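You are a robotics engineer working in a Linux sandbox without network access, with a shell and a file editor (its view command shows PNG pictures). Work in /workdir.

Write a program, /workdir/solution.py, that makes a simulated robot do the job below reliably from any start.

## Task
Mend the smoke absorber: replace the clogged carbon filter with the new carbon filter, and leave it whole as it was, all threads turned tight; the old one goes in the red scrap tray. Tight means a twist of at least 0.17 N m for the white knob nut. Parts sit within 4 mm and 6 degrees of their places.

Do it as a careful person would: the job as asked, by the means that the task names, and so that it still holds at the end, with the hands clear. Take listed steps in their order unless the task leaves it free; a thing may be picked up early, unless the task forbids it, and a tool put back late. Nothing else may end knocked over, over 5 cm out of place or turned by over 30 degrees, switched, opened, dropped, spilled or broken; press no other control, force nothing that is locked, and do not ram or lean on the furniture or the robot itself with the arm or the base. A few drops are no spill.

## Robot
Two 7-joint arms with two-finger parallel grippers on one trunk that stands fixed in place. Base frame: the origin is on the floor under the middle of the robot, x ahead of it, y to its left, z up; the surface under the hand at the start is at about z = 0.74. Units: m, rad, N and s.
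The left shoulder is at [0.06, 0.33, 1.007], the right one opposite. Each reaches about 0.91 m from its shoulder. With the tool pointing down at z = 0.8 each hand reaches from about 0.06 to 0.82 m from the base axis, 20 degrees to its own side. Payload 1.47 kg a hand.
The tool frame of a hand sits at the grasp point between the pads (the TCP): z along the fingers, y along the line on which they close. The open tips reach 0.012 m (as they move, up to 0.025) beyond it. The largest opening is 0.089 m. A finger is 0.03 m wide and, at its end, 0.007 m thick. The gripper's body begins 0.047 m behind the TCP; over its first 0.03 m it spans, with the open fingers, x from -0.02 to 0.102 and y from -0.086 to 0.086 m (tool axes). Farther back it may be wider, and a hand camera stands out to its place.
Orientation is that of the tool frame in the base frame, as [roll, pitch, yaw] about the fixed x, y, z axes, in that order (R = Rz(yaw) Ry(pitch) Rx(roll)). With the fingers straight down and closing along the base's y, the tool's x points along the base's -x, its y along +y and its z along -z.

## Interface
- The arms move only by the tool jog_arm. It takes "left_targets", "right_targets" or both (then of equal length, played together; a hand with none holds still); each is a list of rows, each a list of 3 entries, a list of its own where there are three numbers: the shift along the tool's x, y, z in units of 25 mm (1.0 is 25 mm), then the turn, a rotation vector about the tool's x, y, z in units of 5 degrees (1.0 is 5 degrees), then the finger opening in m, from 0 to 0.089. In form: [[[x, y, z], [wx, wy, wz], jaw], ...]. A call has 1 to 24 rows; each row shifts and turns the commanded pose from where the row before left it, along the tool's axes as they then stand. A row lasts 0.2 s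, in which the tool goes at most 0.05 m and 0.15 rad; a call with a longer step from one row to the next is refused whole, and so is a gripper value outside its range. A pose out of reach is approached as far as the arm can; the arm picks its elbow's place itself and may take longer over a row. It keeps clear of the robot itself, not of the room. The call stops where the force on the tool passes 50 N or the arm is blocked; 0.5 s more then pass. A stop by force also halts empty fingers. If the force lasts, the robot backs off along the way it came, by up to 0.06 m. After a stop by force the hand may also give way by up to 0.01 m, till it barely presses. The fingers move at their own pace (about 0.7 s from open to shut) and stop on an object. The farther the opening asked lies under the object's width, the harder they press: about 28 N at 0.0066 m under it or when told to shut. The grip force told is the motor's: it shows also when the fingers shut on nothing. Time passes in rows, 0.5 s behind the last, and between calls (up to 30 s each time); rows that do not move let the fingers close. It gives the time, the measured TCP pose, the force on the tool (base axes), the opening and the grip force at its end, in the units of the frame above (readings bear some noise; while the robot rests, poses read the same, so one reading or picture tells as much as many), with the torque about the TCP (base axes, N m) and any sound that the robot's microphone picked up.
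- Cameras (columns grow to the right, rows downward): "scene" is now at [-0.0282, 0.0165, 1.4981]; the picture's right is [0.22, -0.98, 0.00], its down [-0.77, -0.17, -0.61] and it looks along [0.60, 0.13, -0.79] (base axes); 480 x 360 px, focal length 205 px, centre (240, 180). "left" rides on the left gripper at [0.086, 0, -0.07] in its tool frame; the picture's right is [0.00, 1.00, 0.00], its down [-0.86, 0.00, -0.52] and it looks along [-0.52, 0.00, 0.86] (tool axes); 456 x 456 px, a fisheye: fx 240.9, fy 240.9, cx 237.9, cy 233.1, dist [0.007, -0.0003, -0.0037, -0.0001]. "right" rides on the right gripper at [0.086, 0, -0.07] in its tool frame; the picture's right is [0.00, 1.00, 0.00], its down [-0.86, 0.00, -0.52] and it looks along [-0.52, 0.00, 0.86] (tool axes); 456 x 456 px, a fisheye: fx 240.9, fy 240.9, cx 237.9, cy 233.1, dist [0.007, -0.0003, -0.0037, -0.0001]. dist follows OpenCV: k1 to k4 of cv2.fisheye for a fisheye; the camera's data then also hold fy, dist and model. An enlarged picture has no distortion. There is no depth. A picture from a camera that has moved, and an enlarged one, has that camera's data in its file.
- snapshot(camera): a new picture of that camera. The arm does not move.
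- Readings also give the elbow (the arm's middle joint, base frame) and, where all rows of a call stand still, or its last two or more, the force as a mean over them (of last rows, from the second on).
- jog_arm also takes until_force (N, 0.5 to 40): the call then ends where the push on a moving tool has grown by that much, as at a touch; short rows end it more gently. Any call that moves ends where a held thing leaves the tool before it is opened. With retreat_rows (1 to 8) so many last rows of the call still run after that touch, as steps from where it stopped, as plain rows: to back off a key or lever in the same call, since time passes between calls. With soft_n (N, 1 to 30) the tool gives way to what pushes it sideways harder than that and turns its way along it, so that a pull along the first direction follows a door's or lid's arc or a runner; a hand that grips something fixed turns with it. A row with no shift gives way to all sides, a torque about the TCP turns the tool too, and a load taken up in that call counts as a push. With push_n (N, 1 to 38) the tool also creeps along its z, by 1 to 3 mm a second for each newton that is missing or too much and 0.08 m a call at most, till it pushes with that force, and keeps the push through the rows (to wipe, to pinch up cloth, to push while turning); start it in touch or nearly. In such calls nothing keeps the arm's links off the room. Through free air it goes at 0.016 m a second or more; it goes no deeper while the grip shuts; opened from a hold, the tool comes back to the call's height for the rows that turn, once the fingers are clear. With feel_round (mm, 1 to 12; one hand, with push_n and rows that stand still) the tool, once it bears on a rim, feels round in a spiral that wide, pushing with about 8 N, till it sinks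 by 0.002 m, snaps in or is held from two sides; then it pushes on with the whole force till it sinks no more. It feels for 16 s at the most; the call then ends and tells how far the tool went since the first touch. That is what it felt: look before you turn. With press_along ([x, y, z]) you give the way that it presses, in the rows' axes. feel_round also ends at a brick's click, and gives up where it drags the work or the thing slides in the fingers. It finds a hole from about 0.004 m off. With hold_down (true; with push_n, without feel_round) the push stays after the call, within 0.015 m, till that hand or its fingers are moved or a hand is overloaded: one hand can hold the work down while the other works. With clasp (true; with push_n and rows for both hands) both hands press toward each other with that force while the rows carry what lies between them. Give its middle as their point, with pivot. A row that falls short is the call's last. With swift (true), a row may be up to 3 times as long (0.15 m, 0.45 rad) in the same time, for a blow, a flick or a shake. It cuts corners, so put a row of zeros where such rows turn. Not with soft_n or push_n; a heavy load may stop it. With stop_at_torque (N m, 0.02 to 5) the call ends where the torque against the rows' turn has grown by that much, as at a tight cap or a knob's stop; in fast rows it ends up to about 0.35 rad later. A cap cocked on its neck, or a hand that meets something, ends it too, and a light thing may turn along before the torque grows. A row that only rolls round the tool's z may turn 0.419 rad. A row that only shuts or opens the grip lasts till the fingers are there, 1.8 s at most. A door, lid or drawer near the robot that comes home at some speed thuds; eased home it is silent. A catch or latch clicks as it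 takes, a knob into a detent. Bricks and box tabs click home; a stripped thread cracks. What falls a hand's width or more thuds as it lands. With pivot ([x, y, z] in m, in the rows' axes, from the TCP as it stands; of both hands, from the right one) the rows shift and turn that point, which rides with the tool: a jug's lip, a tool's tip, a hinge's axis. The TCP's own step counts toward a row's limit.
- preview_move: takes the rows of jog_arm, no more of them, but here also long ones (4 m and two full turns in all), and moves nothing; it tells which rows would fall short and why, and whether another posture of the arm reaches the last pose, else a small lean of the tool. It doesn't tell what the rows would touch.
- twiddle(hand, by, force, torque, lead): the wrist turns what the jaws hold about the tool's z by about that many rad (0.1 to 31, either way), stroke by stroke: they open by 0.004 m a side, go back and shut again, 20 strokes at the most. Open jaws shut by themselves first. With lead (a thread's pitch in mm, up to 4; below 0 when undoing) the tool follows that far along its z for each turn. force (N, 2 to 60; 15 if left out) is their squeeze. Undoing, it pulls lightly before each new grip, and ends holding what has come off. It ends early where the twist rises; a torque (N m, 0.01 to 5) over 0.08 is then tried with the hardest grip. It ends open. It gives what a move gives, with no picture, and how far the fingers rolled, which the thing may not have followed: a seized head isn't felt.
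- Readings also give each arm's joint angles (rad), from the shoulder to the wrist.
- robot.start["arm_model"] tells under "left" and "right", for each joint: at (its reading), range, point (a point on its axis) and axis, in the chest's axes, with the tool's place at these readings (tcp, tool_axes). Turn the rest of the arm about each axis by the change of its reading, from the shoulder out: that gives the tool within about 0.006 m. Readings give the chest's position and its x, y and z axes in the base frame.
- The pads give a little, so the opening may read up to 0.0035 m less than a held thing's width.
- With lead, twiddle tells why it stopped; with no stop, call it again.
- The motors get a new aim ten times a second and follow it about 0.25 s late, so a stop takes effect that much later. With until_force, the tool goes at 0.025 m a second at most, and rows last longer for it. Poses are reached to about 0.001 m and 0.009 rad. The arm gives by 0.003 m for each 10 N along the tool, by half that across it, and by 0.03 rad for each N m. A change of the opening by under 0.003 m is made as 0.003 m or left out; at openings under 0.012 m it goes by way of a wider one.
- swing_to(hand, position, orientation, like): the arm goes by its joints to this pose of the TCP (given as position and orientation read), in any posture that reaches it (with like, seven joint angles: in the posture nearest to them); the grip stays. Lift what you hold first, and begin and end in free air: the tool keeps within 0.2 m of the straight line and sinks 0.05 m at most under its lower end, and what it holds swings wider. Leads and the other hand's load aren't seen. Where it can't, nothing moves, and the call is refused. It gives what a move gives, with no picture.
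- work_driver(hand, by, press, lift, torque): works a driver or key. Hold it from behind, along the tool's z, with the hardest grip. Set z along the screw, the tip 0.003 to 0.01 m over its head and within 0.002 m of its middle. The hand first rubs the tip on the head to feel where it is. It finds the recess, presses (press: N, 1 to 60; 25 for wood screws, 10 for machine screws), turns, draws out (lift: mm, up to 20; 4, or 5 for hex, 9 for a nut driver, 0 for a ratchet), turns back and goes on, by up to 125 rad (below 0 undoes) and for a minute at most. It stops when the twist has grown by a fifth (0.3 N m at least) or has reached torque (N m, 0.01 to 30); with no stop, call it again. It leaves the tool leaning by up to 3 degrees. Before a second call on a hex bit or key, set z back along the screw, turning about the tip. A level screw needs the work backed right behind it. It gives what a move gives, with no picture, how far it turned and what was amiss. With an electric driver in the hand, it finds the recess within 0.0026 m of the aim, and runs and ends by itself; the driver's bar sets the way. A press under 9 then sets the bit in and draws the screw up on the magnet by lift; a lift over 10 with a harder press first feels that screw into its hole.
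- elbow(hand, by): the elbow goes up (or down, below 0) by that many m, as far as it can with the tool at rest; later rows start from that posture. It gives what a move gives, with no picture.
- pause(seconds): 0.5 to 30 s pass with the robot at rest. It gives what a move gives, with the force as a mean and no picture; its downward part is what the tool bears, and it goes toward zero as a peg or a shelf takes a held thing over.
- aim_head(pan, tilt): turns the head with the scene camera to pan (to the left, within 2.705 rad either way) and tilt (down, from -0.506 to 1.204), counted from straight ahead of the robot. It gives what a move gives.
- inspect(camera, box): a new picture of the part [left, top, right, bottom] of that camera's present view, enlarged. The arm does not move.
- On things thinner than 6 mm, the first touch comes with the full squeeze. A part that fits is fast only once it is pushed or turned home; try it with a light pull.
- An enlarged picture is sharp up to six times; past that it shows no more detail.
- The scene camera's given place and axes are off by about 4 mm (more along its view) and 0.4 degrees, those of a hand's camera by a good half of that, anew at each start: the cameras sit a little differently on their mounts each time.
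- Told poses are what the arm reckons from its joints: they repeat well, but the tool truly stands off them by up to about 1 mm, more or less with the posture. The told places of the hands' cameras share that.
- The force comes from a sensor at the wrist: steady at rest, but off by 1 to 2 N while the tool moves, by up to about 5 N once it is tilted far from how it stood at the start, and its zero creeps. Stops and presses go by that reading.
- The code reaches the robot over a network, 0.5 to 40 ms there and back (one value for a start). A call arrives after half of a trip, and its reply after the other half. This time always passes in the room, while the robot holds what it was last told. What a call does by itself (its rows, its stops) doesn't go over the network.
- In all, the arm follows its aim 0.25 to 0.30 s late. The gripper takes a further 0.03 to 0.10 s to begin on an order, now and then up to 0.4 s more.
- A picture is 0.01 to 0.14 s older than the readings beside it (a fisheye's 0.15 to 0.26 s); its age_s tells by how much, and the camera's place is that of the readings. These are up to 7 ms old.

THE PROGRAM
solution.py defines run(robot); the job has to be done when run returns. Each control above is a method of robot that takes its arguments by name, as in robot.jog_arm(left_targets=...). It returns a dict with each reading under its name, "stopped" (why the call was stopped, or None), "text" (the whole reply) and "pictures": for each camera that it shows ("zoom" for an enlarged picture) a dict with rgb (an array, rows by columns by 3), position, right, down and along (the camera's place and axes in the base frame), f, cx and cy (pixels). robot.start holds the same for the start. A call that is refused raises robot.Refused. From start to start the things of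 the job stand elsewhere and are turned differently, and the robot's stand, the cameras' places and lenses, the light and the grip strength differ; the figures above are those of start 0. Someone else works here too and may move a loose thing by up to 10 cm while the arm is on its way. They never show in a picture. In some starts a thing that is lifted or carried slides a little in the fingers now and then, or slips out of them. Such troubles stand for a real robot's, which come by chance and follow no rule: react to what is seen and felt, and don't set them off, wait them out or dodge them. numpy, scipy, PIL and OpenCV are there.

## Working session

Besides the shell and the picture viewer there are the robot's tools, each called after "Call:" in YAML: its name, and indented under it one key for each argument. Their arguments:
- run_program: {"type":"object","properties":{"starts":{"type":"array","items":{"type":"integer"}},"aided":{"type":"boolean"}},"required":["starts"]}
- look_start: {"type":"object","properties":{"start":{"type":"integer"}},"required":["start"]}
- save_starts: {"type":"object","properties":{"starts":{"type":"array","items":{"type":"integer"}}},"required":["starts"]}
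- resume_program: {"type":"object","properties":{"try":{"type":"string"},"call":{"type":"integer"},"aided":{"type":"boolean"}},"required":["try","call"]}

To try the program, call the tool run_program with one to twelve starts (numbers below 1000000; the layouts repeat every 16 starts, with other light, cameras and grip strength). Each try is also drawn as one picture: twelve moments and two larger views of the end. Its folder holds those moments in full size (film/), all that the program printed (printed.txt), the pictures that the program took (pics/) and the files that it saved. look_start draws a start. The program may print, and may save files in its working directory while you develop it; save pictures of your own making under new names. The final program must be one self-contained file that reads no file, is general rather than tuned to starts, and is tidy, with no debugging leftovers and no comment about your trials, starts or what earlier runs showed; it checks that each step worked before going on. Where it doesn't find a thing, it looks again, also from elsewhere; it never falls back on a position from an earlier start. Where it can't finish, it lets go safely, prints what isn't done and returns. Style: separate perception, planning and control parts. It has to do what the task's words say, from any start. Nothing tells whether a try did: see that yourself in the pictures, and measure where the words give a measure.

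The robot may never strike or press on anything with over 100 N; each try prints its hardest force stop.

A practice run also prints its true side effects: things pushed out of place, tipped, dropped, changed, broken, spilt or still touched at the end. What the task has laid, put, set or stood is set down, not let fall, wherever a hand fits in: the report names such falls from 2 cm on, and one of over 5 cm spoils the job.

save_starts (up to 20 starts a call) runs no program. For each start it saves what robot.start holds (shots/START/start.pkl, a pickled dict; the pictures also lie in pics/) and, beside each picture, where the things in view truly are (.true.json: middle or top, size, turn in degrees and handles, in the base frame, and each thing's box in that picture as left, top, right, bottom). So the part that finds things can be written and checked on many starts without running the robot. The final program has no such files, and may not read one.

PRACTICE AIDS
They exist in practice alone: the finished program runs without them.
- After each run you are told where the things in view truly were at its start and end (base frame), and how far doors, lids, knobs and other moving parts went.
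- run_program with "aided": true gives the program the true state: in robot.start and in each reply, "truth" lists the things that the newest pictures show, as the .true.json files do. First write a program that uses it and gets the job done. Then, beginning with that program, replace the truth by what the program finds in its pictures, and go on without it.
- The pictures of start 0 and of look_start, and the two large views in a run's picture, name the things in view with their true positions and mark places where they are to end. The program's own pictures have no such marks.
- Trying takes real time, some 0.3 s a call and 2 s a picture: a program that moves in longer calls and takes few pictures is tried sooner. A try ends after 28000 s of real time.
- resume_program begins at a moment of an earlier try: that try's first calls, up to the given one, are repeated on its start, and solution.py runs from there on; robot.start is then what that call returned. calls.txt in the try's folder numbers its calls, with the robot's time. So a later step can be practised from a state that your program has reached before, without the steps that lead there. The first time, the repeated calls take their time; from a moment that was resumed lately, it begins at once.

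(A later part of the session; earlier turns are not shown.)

Call:
run_program:
  starts: [8]
  aided: true

```text
start 8: the program ran to its end; ended at 7 s after 8 calls; force stops 0; side effects: none; picture: runs/002_start8/film.png
truly, at the start (base frame, m): smoke absorber middle [0.702, -0.13, 0.783], turned -68.0 degrees; new carbon filter middle [0.579, 0.229, 0.754], turned -83.0 degrees; absorber grille middle [0.702, -0.13, 0.822], turned -68.0 degrees; white knob nut middle [0.675, -0.06, 0.822], turned -68.0 degrees; white knob nut middle [0.73, -0.199, 0.822], turned -68.0 degrees; clogged carbon filter middle [0.702, -0.13, 0.792], turned -68.0 degrees; red scrap tray top [0.781, 0.124, 0.744], turned -150.0 degrees
truly, at the end (base frame, m): smoke absorber middle [0.702, -0.13, 0.783], turned -68.0 degrees; new carbon filter middle [0.579, 0.229, 0.754], turned -83.0 degrees; absorber grille middle [0.702, -0.13, 0.822], turned -68.0 degrees; white knob nut middle [0.675, -0.06, 0.822], turned -68.0 degrees; white knob nut middle [0.73, -0.199, 0.822], turned -68.0 degrees; clogged carbon filter middle [0.702, -0.13, 0.792], turned -68.0 degrees; red scrap tray top [0.781, 0.124, 0.744], turned -150.0 degrees; scrap tray middle [0.781, 0.124, 0.754], turned -150.0 degrees; servo motor middle [0.623, -0.384, 0.75], turned -78.0 degrees; pulse tester middle [0.74, -0.385, 0.75], turned -10.0 degrees; brown kit box inner wall middle [0.69, -0.473, 0.741], turned to 0.0 degrees (shut 90.0, open 0.0); brown kit box right front ear middle [0.584, -0.526, 0.741], turned to -0.0 degrees (shut 90.0, open 0.0); brown kit box wall top middle [0.69, -0.5, 0.741], turned to -0.0 degrees (shut 90.0, open 0.0)
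truly, parts that move: brown kit box inner wall turns from 90 (shut) to 0 (open) degrees: 0 at the start, 0 to 0 on the way, 0 at the end; brown kit box wall top turns from 90 (shut) to 0 (open) degrees: -0 at the start, -0 to -0 on the way, -0 at the end; brown kit box front wall turns from 90 (shut) to 0 (open) degrees: -0 at the start, -0 to -0 on the way, -0 at the end; brown kit box left front ear turns from 90 (shut) to 0 (open) degrees: -0 at the start, -0 to -0 on the way, -0 at the end; brown kit box right front ear turns from 90 (shut) to 0 (open) degrees: -0 at the start, -0 to -0 on the way, -0 at the end
[{'name': 'smoke absorber', 'centre': [0.702, -0.13, 0.783], 'size': [0.174, 0.142, 0.085], 'yaw': -68.0, 'tilt': 0, 'foot_top_z': [0.74, 0.825]}, {'name': 'new carbon filter', 'centre': [0.579, 0.229, 0.754], 'size': [0.12, 0.12, 0.029], 'yaw': -83.0, 'tilt': 0, 'foot_top_z': [0.74, 0.769]}, {'name': 'absorber grille', 'centre': [0.702, -0.13, 0.822], 'size': [0.174, 0.142, 0.024], 'yaw': -68.0, 'tilt': 0, 'foot_top_z': [0.81, 0.834]}, {'name': 'white knob nut', 'centre': [0.675, -0.06, 0.822], 'size': [0.025, 0.025, 0.015], 'yaw': -68.0, 'tilt': 0, 'foot_top_z': [0.815, 0.83]}, {'name': 'white knob nut', 'centre': [0.73, -0.199, 0.822], 'size': [0.025, 0.025, 0.015], 'yaw': -68.0, 'tilt': 0, 'foot_top_z': [0.815, 0.83]}, {'name': 'clogged carbon filter', 'centre': [0.702, -0.13, 0.792], 'size': [0.12, 0.12, 0.029], 'yaw': -68.0, 'tilt': 0, 'foot_top_z': [0.778, 0.807]}, {'name': 'red scrap tray', 'top': [0.781, 0.124, 0.744], 'size': [0.156, 0.156], 'yaw': -150.0}]
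5.54 times; it has an f, cx and cy of its own
{'position': array([-0.0223,  0.0074,  1.5045]), 'right': array([ 0.0921, -0.9957,  0.    ]), 'down': array([-0.7354, -0.068 , -0.6742]), 'along': array([ 0.6714,  0.0621, -0.7385]), 'f': 1036.1, 'cx': 87.7, 'cy': 498.5, 'age_s': 0.113, 'rgb': (360, 480, 3)}
time_s: 2.8
left_position: [0.4388, 0.1474, 1.0523]
left_orientation: [-3.142, 0.0, 3.141]
left_force: [0.1, 0.1, 0.1]
left_ft_torque: [-0.01, 0.01, 0.01]
left_finger_gap: 0.0888
left_gripper_force: 0.1
left_joint angles: [0.705, -0.206, -0.23, 2.009, -0.047, 1.333, -2.649]
left_elbow: [0.0599, 0.345, 1.3041]
right_position: [0.7021, -0.1303, 0.9199]
right_orientation: [-3.14, -0.003, -3.141]
right_force: [0.1, 0.0, -0.4]
right_ft_torque: [-0.01, 0.01, 0.01]
right_finger_gap: 0.0888
right_gripper_force: 0.0
right_joint angles: [0.606, 0.867, -0.583, 1.002, 0.44, 1.384, -3.028]
right_elbow: [0.284, -0.2109, 1.1631]
right joints allow a turn about the tool's z of: [6.283, 0.0]
chest position: [-0.0, -0.0001, 1.0071]
chest axes: [[1.0, 0.0, -0.0001], [0.0, 1.0, 0.0], [0.0001, 0.0, 1.0]]
head pan, tilt: [0.093, 0.831]
dict_keys([])
1.11 times; it has an f, cx and cy of its own
{'position': array([ 0.6165, -0.1302,  0.9899]), 'right': array([-1.0e-04,  1.0e+00, -1.6e-03]), 'down': array([0.8581, 0.0009, 0.5135]), 'along': array([ 0.5135, -0.0013, -0.8581]), 'f': 266.3, 'cx': 223.1, 'cy': 313.0, 'age_s': 0.218, 'rgb': (456, 456, 3)}
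```

```bash
cd /workdir; ls -R runs/002_start8; cat runs/002_start8/calls.txt; cat runs/002_start8/pics/*zoom*.json
```

```text
runs/002_start8:
calls.txt
film
film.png
pics
printed.txt
solution.py

runs/002_start8/film:
00_0s.png
01_0s.png
02_0s.png
03_7s.png
04_7s.png
05_7s.png
06_7s.png
07_7s.png
08_7s.png
09_7s.png
10_7s.png
11_7s.png

runs/002_start8/pics:
000_left.json
000_left.png
000_right.json
000_right.png
000_scene.json
000_scene.png
001_zoom.json
001_zoom.png
003_right.json
003_right.png
004_zoom.json
004_zoom.png
005_zoom.json
005_zoom.png
009_zoom.json
009_zoom.png
1 0.0 s inspect
2 2.8 s jog_arm
3 2.8 s snapshot
4 2.8 s inspect
5 2.8 s inspect
6 4.7 s jog_arm
7 6.7 s jog_arm
8 6.7 s inspect
{"position": [-0.0223, 0.0074, 1.5045], "right": [0.0921, -0.9957, 0.0], "down": [-0.7354, -0.068, -0.6742], "along": [0.6714, 0.0621, -0.7385], "f": 1036.1, "cx": 87.7, "cy": 498.5, "age_s": 0.113}{"position": [0.6165, -0.1302, 0.9899], "right": [-0.0001, 1.0, -0.0016], "down": [0.8581, 0.0009, 0.5135], "along": [0.5135, -0.0013, -0.8581], "f": 266.3, "cx": 223.1, "cy": 313.0, "age_s": 0.218}{"position": [0.6165, -0.1302, 0.9901], "right": [-0.0001, 1.0, -0.0013], "down": [0.8578, 0.0008, 0.5139], "along": [0.5139, -0.001, -0.8578], "f": 619.5, "cx": 221.3, "cy": 297.6, "age_s": 0.225}{"position": [0.4946, 0.2302, 0.9203], "right": [-0.0014, 1.0, -0.0002], "down": [0.8575, 0.0013, 0.5145], "along": [0.5145, 0.0006, -0.8575], "f": 266.3, "cx": 223.1, "cy": 313.0, "age_s": 0.169}
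```

View /workdir/runs/002_start8/film.png

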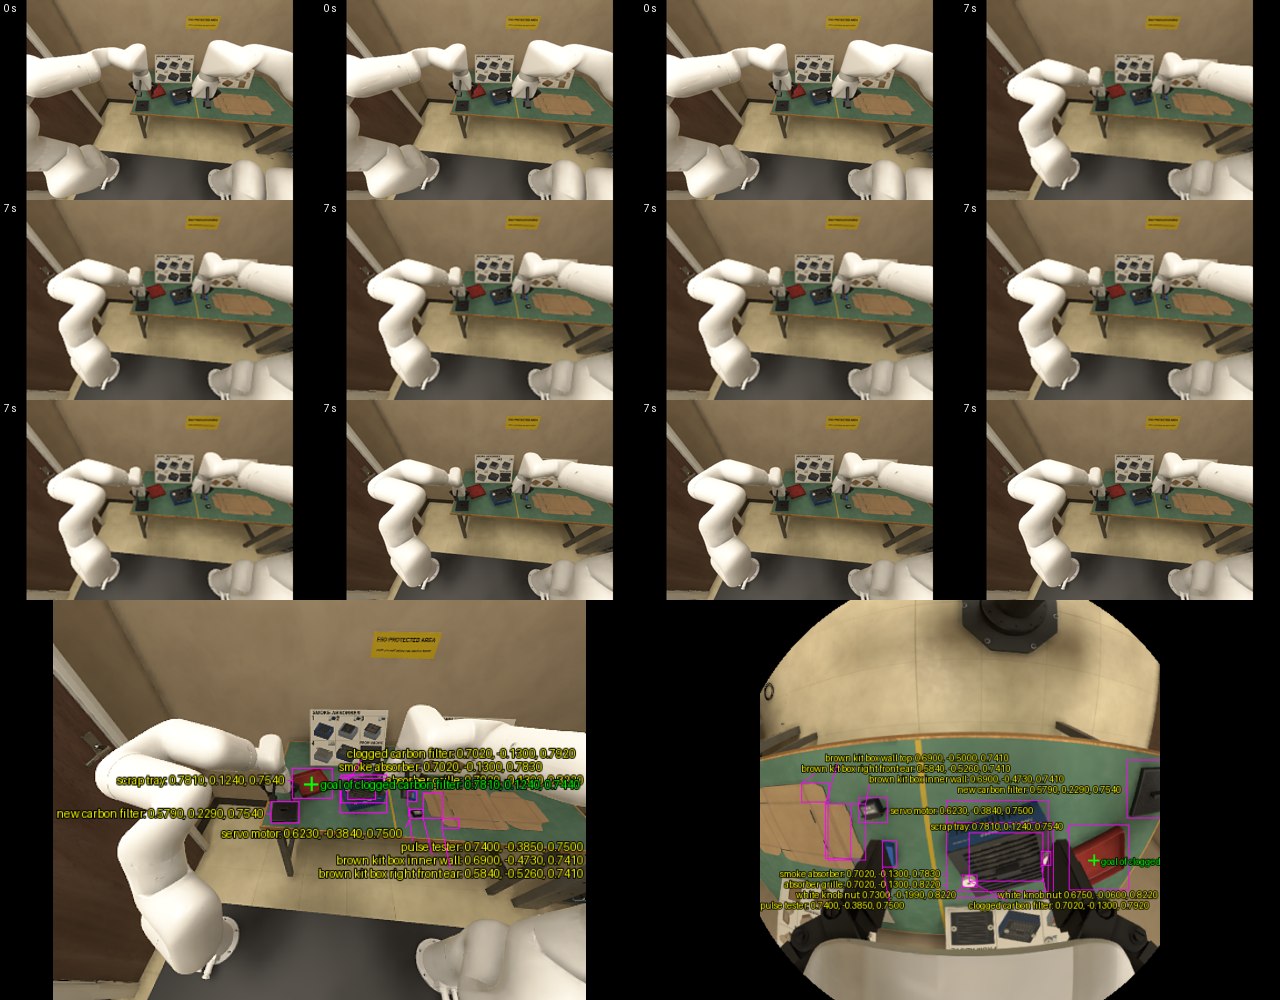

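```bash
cd /workdir; cat > mont.py <<'E'
import sys
from PIL import Image, ImageDraw
out=sys.argv[1]; cols=int(sys.argv[2]); sc=float(sys.argv[3]); fs=sys.argv[4:]
ims=[Image.open(f).convert('RGB') for f in fs]
ims=[im.resize((int(im.width*sc),int(im.height*sc)),Image.LANCZOS) for im in ims]
w=max(i.width for i in ims);h=max(i.height for i in ims)
rows=(len(ims)+cols-1)//cols
M=Image.new('RGB',(cols*w,rows*h))
for i,im in enumerate(ims):
    M.paste(im,((i%cols)*w,(i//cols)*h)); ImageDraw.Draw(M).text(((i%cols)*w+3,(i//cols)*h+3),'/'.join(fs[i].split('/')[-3:]).replace('/pics',''),fill=(255,255,0))
M.save(out)
E
python3 mont.py v.png 2 1.7 runs/002_start8/pics/00{1,4,5,9}_zoom.png
```

```text
(no output)
```

View /workdir/v.png

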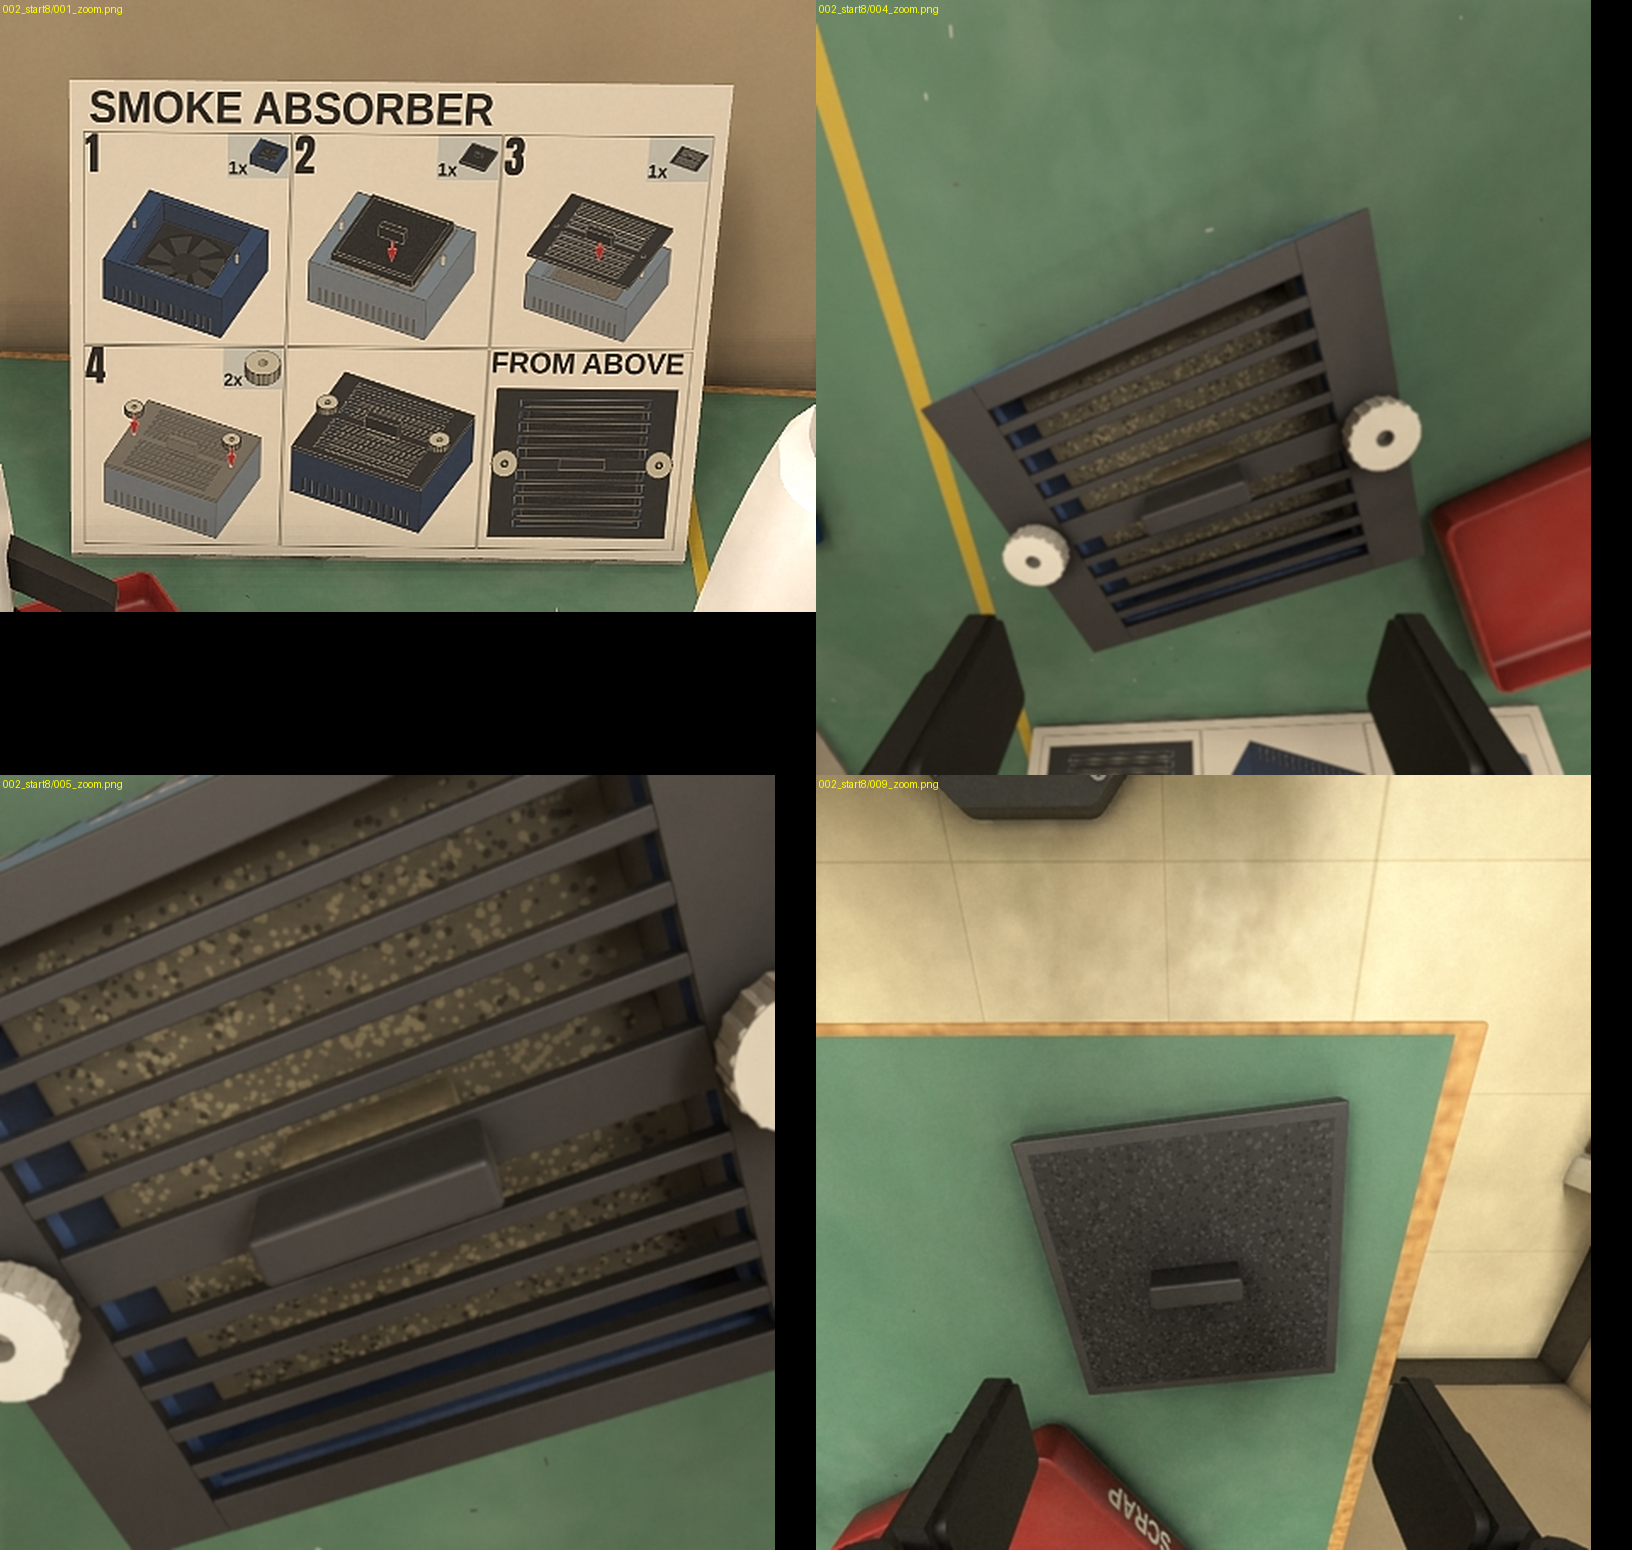

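```bash
cd /workdir; cat > reach.py <<'E'
import json,numpy as np
S={'L':np.array([.06,.33]),'R':np.array([.06,-.33])}
for s in range(16):
    T={}
    for c in ['scene','left','right']:
        for t in json.load(open(f'shots/{s}/pics/000_{c}.true.json'))['things']:
            T[(t['name'],tuple(t.get('centre',t.get('top'))))]=t
    o=f'{s:2d} '
    for (n,p),t in T.items():
        if n in('smoke absorber','new carbon filter','white knob nut','red scrap tray'):
            o+=f"{n.split()[-1]:>8s} L{np.linalg.norm(p[:2]-S['L']):.3f} R{np.linalg.norm(p[:2]-S['R']):.3f} |"
    print(o)
E
python3 reach.py
cat > xlib.py <<'E'
import numpy as np, time
from scipy.spatial.transform import Rotation as Rot
np.set_printoptions(precision=4,suppress=True,linewidth=160)
def Rdown(yaw):
    return Rot.from_euler('z',yaw).as_matrix()@np.diag([-1.,1,-1])
class X:
    def __init__(s,robot):
        s.robot=robot; s.r=robot.start; s.jaw={h:(0.089 if s.r[h+'_gripper_force']<3 else 0.0) for h in('left','right')}
    def pose(s,h):
        return np.array(s.r[h+'_position']), Rot.from_euler('xyz',s.r[h+'_orientation']).as_matrix()
    def show(s,h,tag=''):
        r=s.r
        extra=[l for l in r['text'].split('\n') if not l.startswith(('left_','right_','chest','head','time_s'))]
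        print(f"[{tag}] t={r['time_s']} p={r[h+'_position']} o={r[h+'_orientation']} F={r[h+'_force']} T={r[h+'_ft_torque']} gap={r[h+'_finger_gap']} gf={r[h+'_gripper_force']} q={r[h+'_joint angles']} stop={r['stopped']}",extra)
    def rows(s,h,p,R,jaw,step=0.04):
        p0,R0=s.pose(h)
        if R is None:R=R0
        rv=Rot.from_matrix(R0.T@R).as_rotvec()
        n=int(max(np.linalg.norm(p-p0)/step,np.linalg.norm(rv)/0.13))+1
        rows=[];Rc=R0
        for i in range(n):
            rows.append([list(Rc.T@(p-p0)/n/0.025),list(np.degrees(rv/n)/5),jaw])
            Rc=Rc@Rot.from_rotvec(rv/n).as_matrix()
        return rows
    def move(s,h,p,R=None,jaw=None,step=0.04,tag='',**k):
        if jaw is not None: s.jaw[h]=jaw
        rows=s.rows(h,np.array(p,float),R,s.jaw[h],step)
        for i in range(0,len(rows),24):
            s.r=s.robot.jog_arm(**{h+'_targets':rows[i:i+24]},**k)
        s.show(h,'move '+tag+str(np.array(p)))
    def by(s,h,d,**k):
        s.move(h,s.pose(h)[0]+d,**k)
    def grip(s,h,jaw,n=1,**k):
        s.jaw[h]=jaw
        s.r=s.robot.jog_arm(**{h+'_targets':[[[0,0,0],[0,0,0],jaw]]*n},**k)
        s.show(h,f'grip {jaw}')
    def call(s,name,h,**k):
        t=time.time()
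        s.r=getattr(s.robot,name)(**k)
        s.show(h,name+str(k)+f' real {time.time()-t:.1f}')
    def truth(s,r=None):
        r=r or s.r
        for t in r.get('truth',[]):
            if any(w in t['name'] for w in('absorber','filter','nut','tray')): print('    T',t['name'],t.get('centre',t.get('top')),t['yaw'],t.get('tilt'),t.get('foot_top_z'))
    def zoom(s,h,box):
        z=s.robot.inspect(camera=h,box=box); return z
E
cat xlib.py > solution.py; cat >> solution.py <<'E'
def run(robot):
    x=X(robot); h='left'
    x.move('right',[0.35,-0.3,1.05],Rdown(0))
    n=np.array([0.558,0.118,0.822])
    x.move(h,n+[0,0,0.1],Rdown(0.6))
    x.truth(robot.snapshot(camera=h))
    x.move(h,n+[0,0,0.03],Rdown(0.6),jaw=0.04)
    x.truth(x.zoom(h,[178,240,298,360]))
    x.move(h,n+[0,0,0.014],Rdown(0.6),jaw=0.04)
    x.move(h,n+[0,0,-0.004],Rdown(0.6),jaw=0.04,step=0.003,until_force=3)
    x.by(h,[0,0,0.003])
    x.truth(x.zoom(h,[138,220,338,420]))
    x.call('twiddle',h,hand=h,by=-6.28,lead=-1.0)
    x.truth(x.zoom(h,[138,220,338,420]))
    x.call('twiddle',h,hand=h,by=-12.56,lead=-1.0)
    x.truth(x.zoom(h,[138,220,338,420]))
E
```

```text
 0 absorber L0.608 R0.766 |  filter L0.512 R0.496 |     nut L0.592 R0.696 |     nut L0.632 R0.838 |    tray L0.400 R0.621 |
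 1 absorber L0.714 R0.699 |  filter L0.582 R0.447 |     nut L0.684 R0.625 |     nut L0.750 R0.773 |    tray L0.419 R0.536 |
 2 absorber L0.738 R0.697 |  filter L0.568 R0.446 |     nut L0.669 R0.685 |     nut L0.808 R0.718 |    tray L0.461 R0.569 |
 3 absorber L0.646 R0.759 |  filter L0.557 R0.475 |     nut L0.576 R0.700 |     nut L0.717 R0.820 |    tray L0.747 R0.665 |
 4 absorber L0.698 R0.741 |  filter L0.612 R0.483 |     nut L0.683 R0.671 |     nut L0.721 R0.811 |    tray L0.461 R0.569 |
 5 absorber L0.726 R0.682 |  filter L0.580 R0.453 |     nut L0.653 R0.627 |     nut L0.799 R0.741 |    tray L0.461 R0.569 |
 6 absorber L0.674 R0.714 |  filter L0.554 R0.410 |     nut L0.634 R0.638 |     nut L0.719 R0.789 |    tray L0.419 R0.536 |
 7 absorber L0.661 R0.731 |  filter L0.560 R0.411 |     nut L0.613 R0.657 |     nut L0.712 R0.805 |    tray L0.419 R0.536 |
 8 absorber L0.790 R0.672 |  filter L0.529 R0.763 |     nut L0.728 R0.672 |     nut L0.854 R0.683 |    tray L0.750 R0.852 |
 9 absorber L0.677 R0.735 |  filter L0.612 R0.479 |     nut L0.607 R0.676 |     nut L0.748 R0.795 |    tray L0.419 R0.536 |
10 absorber L0.725 R0.680 |  filter L0.643 R0.772 |     nut L0.652 R0.628 |     nut L0.799 R0.737 |    tray L0.507 R0.406 |
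11 absorber L0.657 R0.765 |  filter L0.562 R0.441 |     nut L0.584 R0.739 |     nut L0.730 R0.797 |    tray L0.419 R0.536 |
12 absorber L0.609 R0.730 |  filter L0.718 R0.600 |     nut L0.541 R0.670 |     nut L0.679 R0.794 |    tray L0.419 R0.536 |
13 absorber L0.711 R0.715 |  filter L0.584 R0.453 |     nut L0.635 R0.670 |     nut L0.785 R0.765 |    tray L0.419 R0.536 |
14 absorber L0.697 R0.734 |  filter L0.586 R0.423 |     nut L0.660 R0.660 |     nut L0.742 R0.809 |    tray L0.468 R0.561 |
15 absorber L0.615 R0.768 |  filter L0.748 R0.689 |     nut L0.545 R0.709 |     nut L0.686 R0.830 |    tray L0.499 R0.498 |
```

Call:
run_program:
  starts: [12]
  aided: true

```text
start 12: the program ran to its end; ended at 94 s after 13 calls; force stops 0; side effects: none; picture: runs/003_start12/film.png
truly, at the start (base frame, m): smoke absorber middle [0.633, 0.123, 0.783], turned 4.0 degrees; new carbon filter middle [0.621, -0.118, 0.754], turned -77.0 degrees; absorber grille middle [0.633, 0.123, 0.822], turned 4.0 degrees; white knob nut middle [0.558, 0.118, 0.822], turned 4.0 degrees; white knob nut middle [0.708, 0.128, 0.822], turned 4.0 degrees; clogged carbon filter middle [0.633, 0.123, 0.792], turned 4.0 degrees; red scrap tray top [0.4, 0.085, 0.744], turned 0.0 degrees; scrap tray middle [0.4, 0.085, 0.754], turned 0.0 degrees; leaflet middle [0.671, 0.327, 0.873], turned 4.0 degrees
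truly, at the end (base frame, m): smoke absorber middle [0.633, 0.123, 0.783], turned 4.0 degrees; new carbon filter middle [0.621, -0.118, 0.754], turned -77.0 degrees; absorber grille middle [0.633, 0.123, 0.822], turned 4.0 degrees; white knob nut middle [0.558, 0.118, 0.825], turned 3.0 degrees; white knob nut middle [0.707, 0.128, 0.822], turned 4.0 degrees; clogged carbon filter middle [0.633, 0.123, 0.792], turned 4.0 degrees; red scrap tray top [0.4, 0.085, 0.744], turned 0.0 degrees; scrap tray middle [0.4, 0.085, 0.754], turned 0.0 degrees; leaflet middle [0.671, 0.327, 0.873], turned 4.0 degrees; pulse tester middle [0.985, 0.04, 0.75], turned 80.0 degrees
ft hand): the force on the tool changed by as much as was asked; the commanded pose now lies on the row's line, as far along as the tool got"]
[move [0.5587 0.1169 0.8412]] t=7.9 p=[0.5586, 0.117, 0.8411] o=[3.142, -0.002, -2.545] F=[-0.1, -0.1, 0.0] T=[0.01, -0.01, 0.0] gap=0.0405 gf=0.1 q=[0.393, 0.387, 0.01, 1.913, -0.005, 0.841, -2.138] stop=None ["left joints allow a turn about the tool's z of: [1.047, -5.76]"]
    T smoke absorber [0.633, 0.123, 0.783] 4.0 0 [0.74, 0.825]
    T new carbon filter [0.621, -0.118, 0.754] -77.0 0 [0.74, 0.769]
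    T absorber grille [0.633, 0.123, 0.822] 4.0 0 [0.81, 0.834]
    T white knob nut [0.558, 0.118, 0.822] 4.0 0 [0.815, 0.83]
    T white knob nut [0.708, 0.128, 0.822] 4.0 0 [0.815, 0.83]
    T clogged carbon filter [0.633, 0.123, 0.792] 4.0 0 [0.778, 0.807]
    T red scrap tray [0.4, 0.085, 0.744] 0.0 None None
    T scrap tray [0.4, 0.085, 0.754] 0.0 0 [0.74, 0.768]
[twiddle{'hand': 'left', 'by': -6.28, 'lead': -1.0} real 45.8] t=32.2 p=[0.5588, 0.1191, 0.8443] o=[3.142, 0.0, 0.595] F=[-0.2, -0.1, 0.1] T=[0.0, -0.03, 0.0] gap=0.0369 gf=0.0 q=[0.703, 0.4, -0.332, 1.913, 0.169, 0.855, 0.88] stop=None ['fingers rolled: -6.283', 'strokes: 3']
    T smoke absorber [0.633, 0.123, 0.783] 4.0 0 [0.74, 0.825]
    T new carbon filter [0.621, -0.118, 0.754] -77.0 0 [0.74, 0.769]
    T absorber grille [0.633, 0.123, 0.822] 4.0 0 [0.81, 0.834]
    T white knob nut [0.558, 0.118, 0.823] 4.0 0 [0.816, 0.831]
    T white knob nut [0.707, 0.128, 0.822] 4.0 0 [0.815, 0.83]
    T clogged carbon filter [0.633, 0.123, 0.792] 4.0 0 [0.778, 0.807]
    T red scrap tray [0.4, 0.085, 0.744] 0.0 None None
    T scrap tray [0.4, 0.085, 0.754] 0.0 0 [0.74, 0.768]
[twiddle{'hand': 'left', 'by': -12.56, 'lead': -1.0} real 101.8] t=93.9 p=[0.5584, 0.1193, 0.8506] o=[3.133, -0.003, 0.585] F=[-0.3, 0.0, 0.3] T=[-0.01, -0.06, 0.01] gap=0.038 gf=0.0 q=[0.579, 0.37, -0.195, 1.92, 0.096, 0.852, 0.92] stop=None ['fingers rolled: -12.566', 'strokes: 6']
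    T smoke absorber [0.633, 0.123, 0.783] 4.0 0 [0.74, 0.825]
    T new carbon filter [0.621, -0.118, 0.754] -77.0 0 [0.74, 0.769]
    T absorber grille [0.633, 0.123, 0.822] 4.0 0 [0.81, 0.834]
    T white knob nut [0.558, 0.118, 0.825] 3.0 0 [0.818, 0.833]
    T white knob nut [0.707, 0.128, 0.822] 4.0 0 [0.815, 0.83]
    T clogged carbon filter [0.633, 0.123, 0.792] 4.0 0 [0.778, 0.807]
    T red scrap tray [0.4, 0.085, 0.744] 0.0 None None
    T scrap tray [0.4, 0.085, 0.754] 0.0 0 [0.74, 0.768]
```

```bash
cd /workdir; grep -v '^    T' runs/003_start12/printed.txt; python3 mont.py v.png 3 1.2 runs/003_start12/pics/0*[0-9]_zoom.png runs/003_start12/pics/00[1-9]_left.png
```

```text
[move [ 0.35 -0.3   1.05]] t=1.8 p=[0.3491, -0.3003, 1.0491] o=[3.14, 0.0, -3.14] F=[-0.2, 0.2, 0.1] T=[-0.03, -0.02, 0.0] gap=0.0887 gf=0.1 q=[0.637, -0.716, -0.38, 2.367, -0.246, 1.457, -2.77] stop=None ["right joints allow a turn about the tool's z of: [6.283, -1.571]"]
[move [0.558 0.118 0.922]] t=3.9 p=[0.5587, 0.1176, 0.9219] o=[3.142, 0.002, -2.545] F=[-0.1, 0.1, 0.0] T=[-0.01, -0.03, 0.02] gap=0.0887 gf=0.0 q=[0.405, 0.276, -0.002, 1.824, 0.0, 1.04, -2.142] stop=None ["left joints allow a turn about the tool's z of: [0.873, -5.76]"]
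[move [0.558 0.118 0.852]] t=5.4 p=[0.557, 0.1184, 0.852] o=[-3.142, -0.002, -2.536] F=[-0.2, -0.1, 0.0] T=[0.01, -0.02, 0.01] gap=0.0405 gf=0.1 q=[0.396, 0.363, 0.005, 1.913, -0.002, 0.866, -2.133] stop=None ["left joints allow a turn about the tool's z of: [1.047, -5.76]"]
[move [0.558 0.118 0.836]] t=6.2 p=[0.5587, 0.1169, 0.8381] o=[3.142, 0.0, -2.545] F=[-0.4, -0.3, 2.8] T=[0.06, 0.02, 0.01] gap=0.0405 gf=0.0 q=[0.394, 0.393, 0.009, 1.915, -0.005, 0.834, -2.138] stop=None ["left joints allow a turn about the tool's z of: [1.047, -5.76]"]
[move [0.558 0.118 0.818]] t=7.2 p=[0.5587, 0.1169, 0.8382] o=[3.14, -0.002, -2.545] F=[-0.1, 0.0, 0.9] T=[0.03, 0.0, 0.0] gap=0.0405 gf=0.3 q=[0.394, 0.393, 0.01, 1.913, -0.005, 0.836, -2.136] stop=stopped in row 2 (left hand): the force on the tool changed by as much as was asked; the commanded pose now lies on the row's line, as far along as the tool got ["left joints allow a turn about the tool's z of: [1.047, -5.76]", "stopped in row 2 (left hand): the force on the tool changed by as much as was asked; the commanded pose now lies on the row's line, as far along as the tool got"]
[move [0.5587 0.1169 0.8412]] t=7.9 p=[0.5586, 0.117, 0.8411] o=[3.142, -0.002, -2.545] F=[-0.1, -0.1, 0.0] T=[0.01, -0.01, 0.0] gap=0.0405 gf=0.1 q=[0.393, 0.387, 0.01, 1.913, -0.005, 0.841, -2.138] stop=None ["left joints allow a turn about the tool's z of: [1.047, -5.76]"]
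[twiddle{'hand': 'left', 'by': -6.28, 'lead': -1.0} real 45.8] t=32.2 p=[0.5588, 0.1191, 0.8443] o=[3.142, 0.0, 0.595] F=[-0.2, -0.1, 0.1] T=[0.0, -0.03, 0.0] gap=0.0369 gf=0.0 q=[0.703, 0.4, -0.332, 1.913, 0.169, 0.855, 0.88] stop=None ['fingers rolled: -6.283', 'strokes: 3']
[twiddle{'hand': 'left', 'by': -12.56, 'lead': -1.0} real 101.8] t=93.9 p=[0.5584, 0.1193, 0.8506] o=[3.133, -0.003, 0.585] F=[-0.3, 0.0, 0.3] T=[-0.01, -0.06, 0.01] gap=0.038 gf=0.0 q=[0.579, 0.37, -0.195, 1.92, 0.096, 0.852, 0.92] stop=None ['fingers rolled: -12.566', 'strokes: 6']
```

View /workdir/v.png

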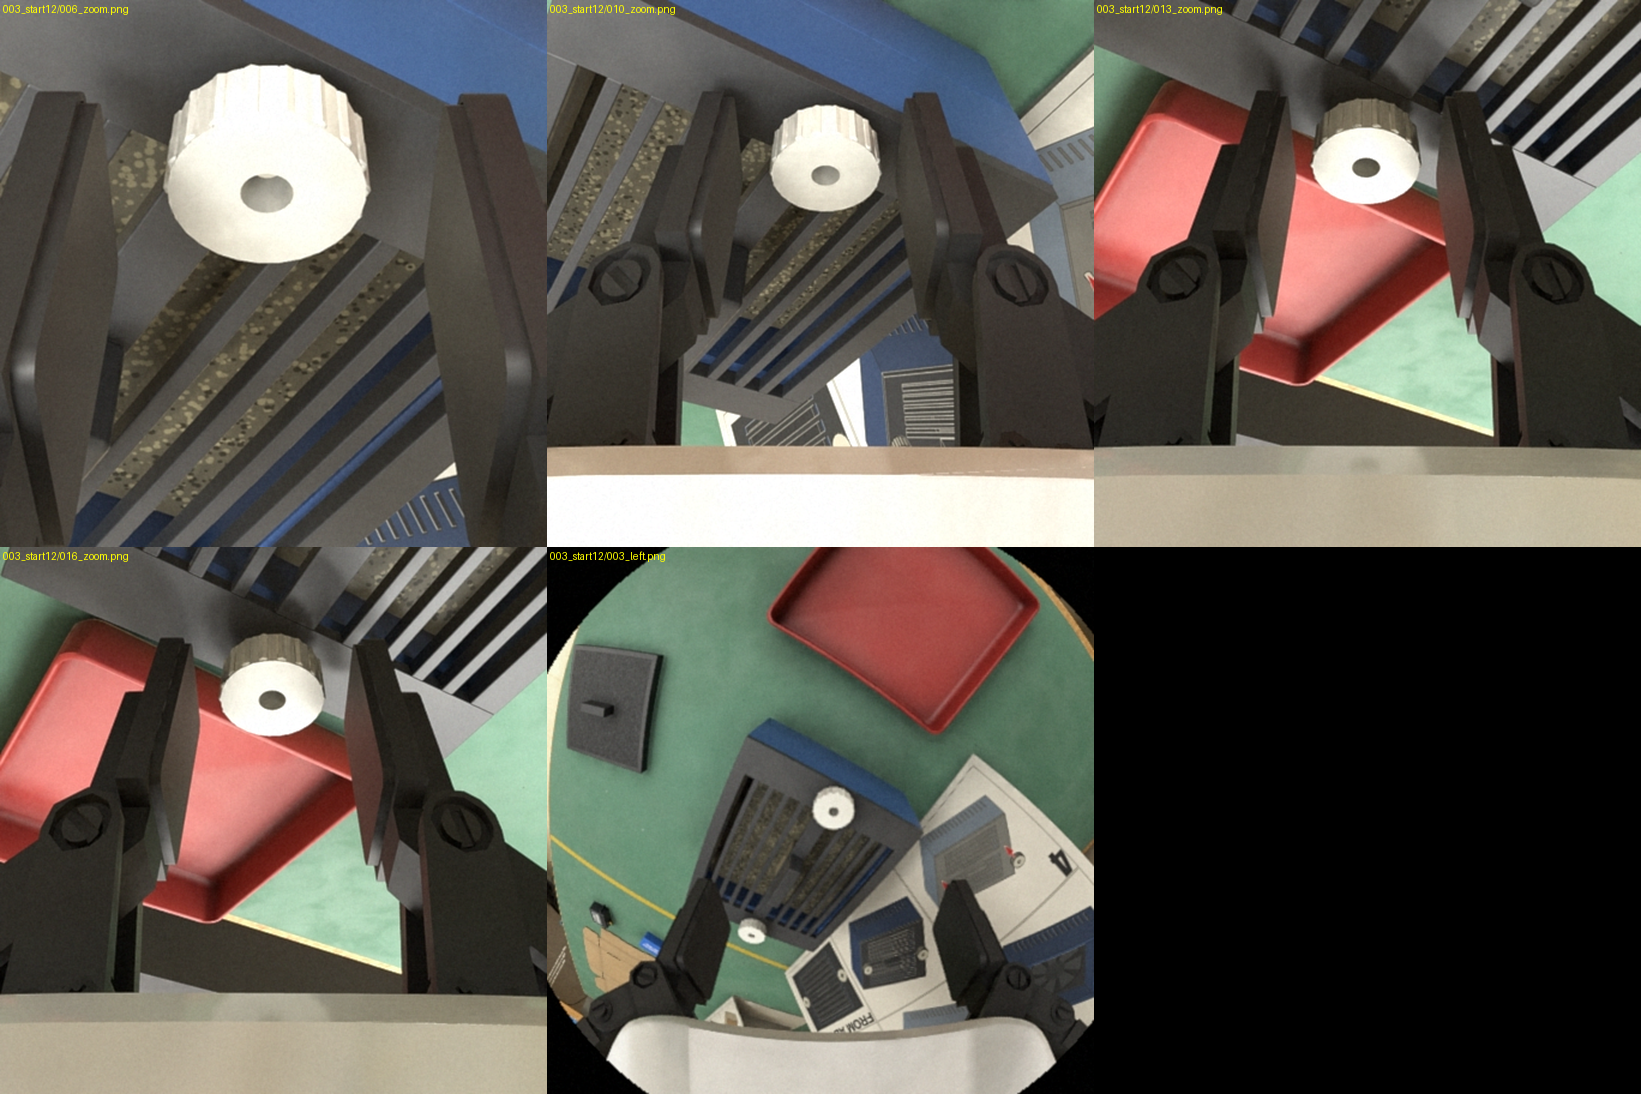

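```bash
cd /workdir; cat >> xlib.py <<'E'
    def roll(s,h,ang,jaw,dz=0.0,pre=None,tag='',**k):
        n=int(abs(ang)/0.41)+1
        rows=[[[0,0,0],[0,0,0],jaw]] if abs(jaw-s.jaw[h])>1e-4 else []
        s.jaw[h]=jaw
        rows+=[[[0,0,-dz/n/0.025],[0,0,np.degrees(ang/n)/5],jaw]]*n
        t=time.time()
        s.r=s.robot.jog_arm(**{h+'_targets':rows},**k)
        s.show(h,f'roll {ang:.2f} real {time.time()-t:.1f}')
    def q7(s,h): return s.r[h+'_joint angles'][6]
    def nuts(s):
        for t in s.r.get('truth',[]):
            if 'nut' in t['name'] or 'smoke' in t['name']: print('    N',t['name'],t['centre'],t['yaw'],t['tilt'])
E
sed -i "s/extra=\[l for l in r\['text'\].split('\\\\n') if not l.startswith(('left_','right_','chest','head','time_s'))\]/extra=[l for l in r['text'].split('\\\\n') if not l.startswith(('left_','right_','chest','head','time_s','stopped in','left joints allow','right joints allow'))]/" xlib.py; grep extra= xlib.py
cat xlib.py > solution.py; cat >> solution.py <<'E'
def run(robot):
    x=X(robot); h='left'; x.jaw[h]=0.036
    n=np.array([0.558,0.118,0.8435])
    x.move(h,n)
    x.move(h,n)
    x.grip(h,0.036,3)
    for i in range(11):
        x.roll(h,x.q7(h)+2.75,0.036)
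        x.grip(h,0.021)
        x.roll(h,-5.5,0.021,dz=0.001*5.5/6.283)
        x.nuts()
        f0=x.r[h+'_force'][2]
        x.by(h,[0,0,0.002])
        f1=x.r[h+'_force'][2]
        if f1>-1.0:
            x.by(h,[0,0,0.002]); f1=x.r[h+'_force'][2]
            if f1>-1.0: break
            x.by(h,[0,0,-0.002])
        x.by(h,[0,0,-0.002])
    x.truth(x.zoom(h,[138,220,338,420]))
    x.by(h,[0,0,0.02])
    x.truth(x.zoom(h,[138,200,338,400]))
E
```

```text
        extra=[l for l in r['text'].split('\n') if not l.startswith(('left_','right_','chest','head','time_s','stopped in','left joints allow','right joints allow'))]
```

Call:
resume_program:
  try: "003_start12"
  call: 13
  aided: true

```text
start 12: the program ran to its end; ended at 135 s after 26 calls; force stops 0; side effects: sa nut0 is still touched; picture: runs/004_start12/film.png
truly, at the start (base frame, m): smoke absorber middle [0.633, 0.123, 0.783], turned 4.0 degrees; new carbon filter middle [0.621, -0.118, 0.754], turned -77.0 degrees; absorber grille middle [0.633, 0.123, 0.822], turned 4.0 degrees; white knob nut middle [0.558, 0.118, 0.822], turned 4.0 degrees; white knob nut middle [0.708, 0.128, 0.822], turned 4.0 degrees; clogged carbon filter middle [0.633, 0.123, 0.792], turned 4.0 degrees; red scrap tray top [0.4, 0.085, 0.744], turned 0.0 degrees; scrap tray middle [0.4, 0.085, 0.754], turned 0.0 degrees; leaflet middle [0.671, 0.327, 0.873], turned 4.0 degrees
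truly, at the end (base frame, m): smoke absorber middle [0.632, 0.123, 0.783], turned 4.0 degrees; new carbon filter middle [0.621, -0.118, 0.754], turned -77.0 degrees; absorber grille middle [0.632, 0.123, 0.822], turned 4.0 degrees; white knob nut middle [0.557, 0.118, 0.853], turned 175.0 degrees; white knob nut middle [0.707, 0.128, 0.822], turned 4.0 degrees; clogged carbon filter middle [0.632, 0.123, 0.792], turned 4.0 degrees; red scrap tray top [0.4, 0.085, 0.744], turned 0.0 degrees; scrap tray middle [0.4, 0.085, 0.754], turned 0.0 degrees; leaflet middle [0.671, 0.327, 0.873], turned 4.0 degrees
 gap=0.0239 gf=7.9 q=[0.831, 0.408, -0.471, 1.913, 0.243, 0.869, 2.758] stop=None []
[roll 5.51 real 3.1] t=128.1 p=[0.5581, 0.1181, 0.848] o=[-3.133, 0.005, -2.995] F=[-0.4, 0.3, -0.1] T=[-0.02, -0.06, 0.01] gap=0.0359 gf=0.0 q=[0.049, 0.394, 0.386, 1.918, -0.187, 0.855, -2.468] stop=None []
[grip 0.021] t=129.1 p=[0.5584, 0.1187, 0.848] o=[-3.134, 0.003, -2.986] F=[-0.2, 1.1, 0.6] T=[0.04, -0.06, -0.02] gap=0.0249 gf=10.2 q=[0.051, 0.394, 0.382, 1.916, -0.185, 0.857, -2.459] stop=None []
[roll -5.50 real 7.6] t=132.5 p=[0.5583, 0.1179, 0.8497] o=[3.14, 0.005, 2.513] F=[0.3, -0.2, 0.2] T=[0.01, -0.07, 0.0] gap=0.0249 gf=10.3 q=[0.833, 0.408, -0.473, 1.911, 0.239, 0.871, 2.752] stop=None []
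    N smoke absorber [0.632, 0.123, 0.783] 4.0 0
    N white knob nut [0.557, 0.117, 0.829] 175.0 1
    N white knob nut [0.707, 0.128, 0.822] 4.0 0
[move [0.5583 0.1179 0.8517]] t=133.2 p=[0.5583, 0.1179, 0.8517] o=[3.14, 0.005, 2.51] F=[-0.3, -0.1, 0.1] T=[0.02, -0.06, 0.0] gap=0.0249 gf=10.2 q=[0.833, 0.405, -0.473, 1.909, 0.237, 0.876, 2.751] stop=None []
[move [0.5583 0.1179 0.8537]] t=134.0 p=[0.5583, 0.1179, 0.8541] o=[3.14, 0.005, 2.51] F=[-0.1, -0.1, 0.0] T=[0.0, -0.02, -0.01] gap=0.0249 gf=9.6 q=[0.833, 0.401, -0.475, 1.908, 0.234, 0.88, 2.752] stop=None []
    T smoke absorber [0.632, 0.123, 0.783] 4.0 0 [0.74, 0.825]
    T new carbon filter [0.621, -0.118, 0.754] -77.0 0 [0.74, 0.769]
    T absorber grille [0.632, 0.123, 0.822] 4.0 0 [0.81, 0.834]
    T white knob nut [0.557, 0.118, 0.833] 175.0 1 [0.825, 0.841]
    T white knob nut [0.707, 0.128, 0.822] 4.0 0 [0.815, 0.83]
    T clogged carbon filter [0.632, 0.123, 0.792] 4.0 0 [0.778, 0.807]
    T red scrap tray [0.4, 0.085, 0.744] 0.0 None None
    T scrap tray [0.4, 0.085, 0.754] 0.0 0 [0.74, 0.768]
[move [0.5583 0.1179 0.8741]] t=134.8 p=[0.5582, 0.1184, 0.8734] o=[3.141, 0.005, 2.51] F=[-0.1, -0.1, 0.0] T=[0.02, -0.02, 0.0] gap=0.0249 gf=9.8 q=[0.84, 0.37, -0.483, 1.888, 0.213, 0.927, 2.765] stop=None []
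    T smoke absorber [0.632, 0.123, 0.783] 4.0 0 [0.74, 0.825]
    T new carbon filter [0.621, -0.118, 0.754] -77.0 0 [0.74, 0.769]
    T absorber grille [0.632, 0.123, 0.822] 4.0 0 [0.81, 0.834]
    T white knob nut [0.557, 0.118, 0.852] 175.0 1 [0.845, 0.86]
    T white knob nut [0.707, 0.128, 0.822] 4.0 0 [0.815, 0.83]
    T clogged carbon filter [0.632, 0.123, 0.792] 4.0 0 [0.778, 0.807]
    T red scrap tray [0.4, 0.085, 0.744] 0.0 None None
    T scrap tray [0.4, 0.085, 0.754] 0.0 0 [0.74, 0.768]
```

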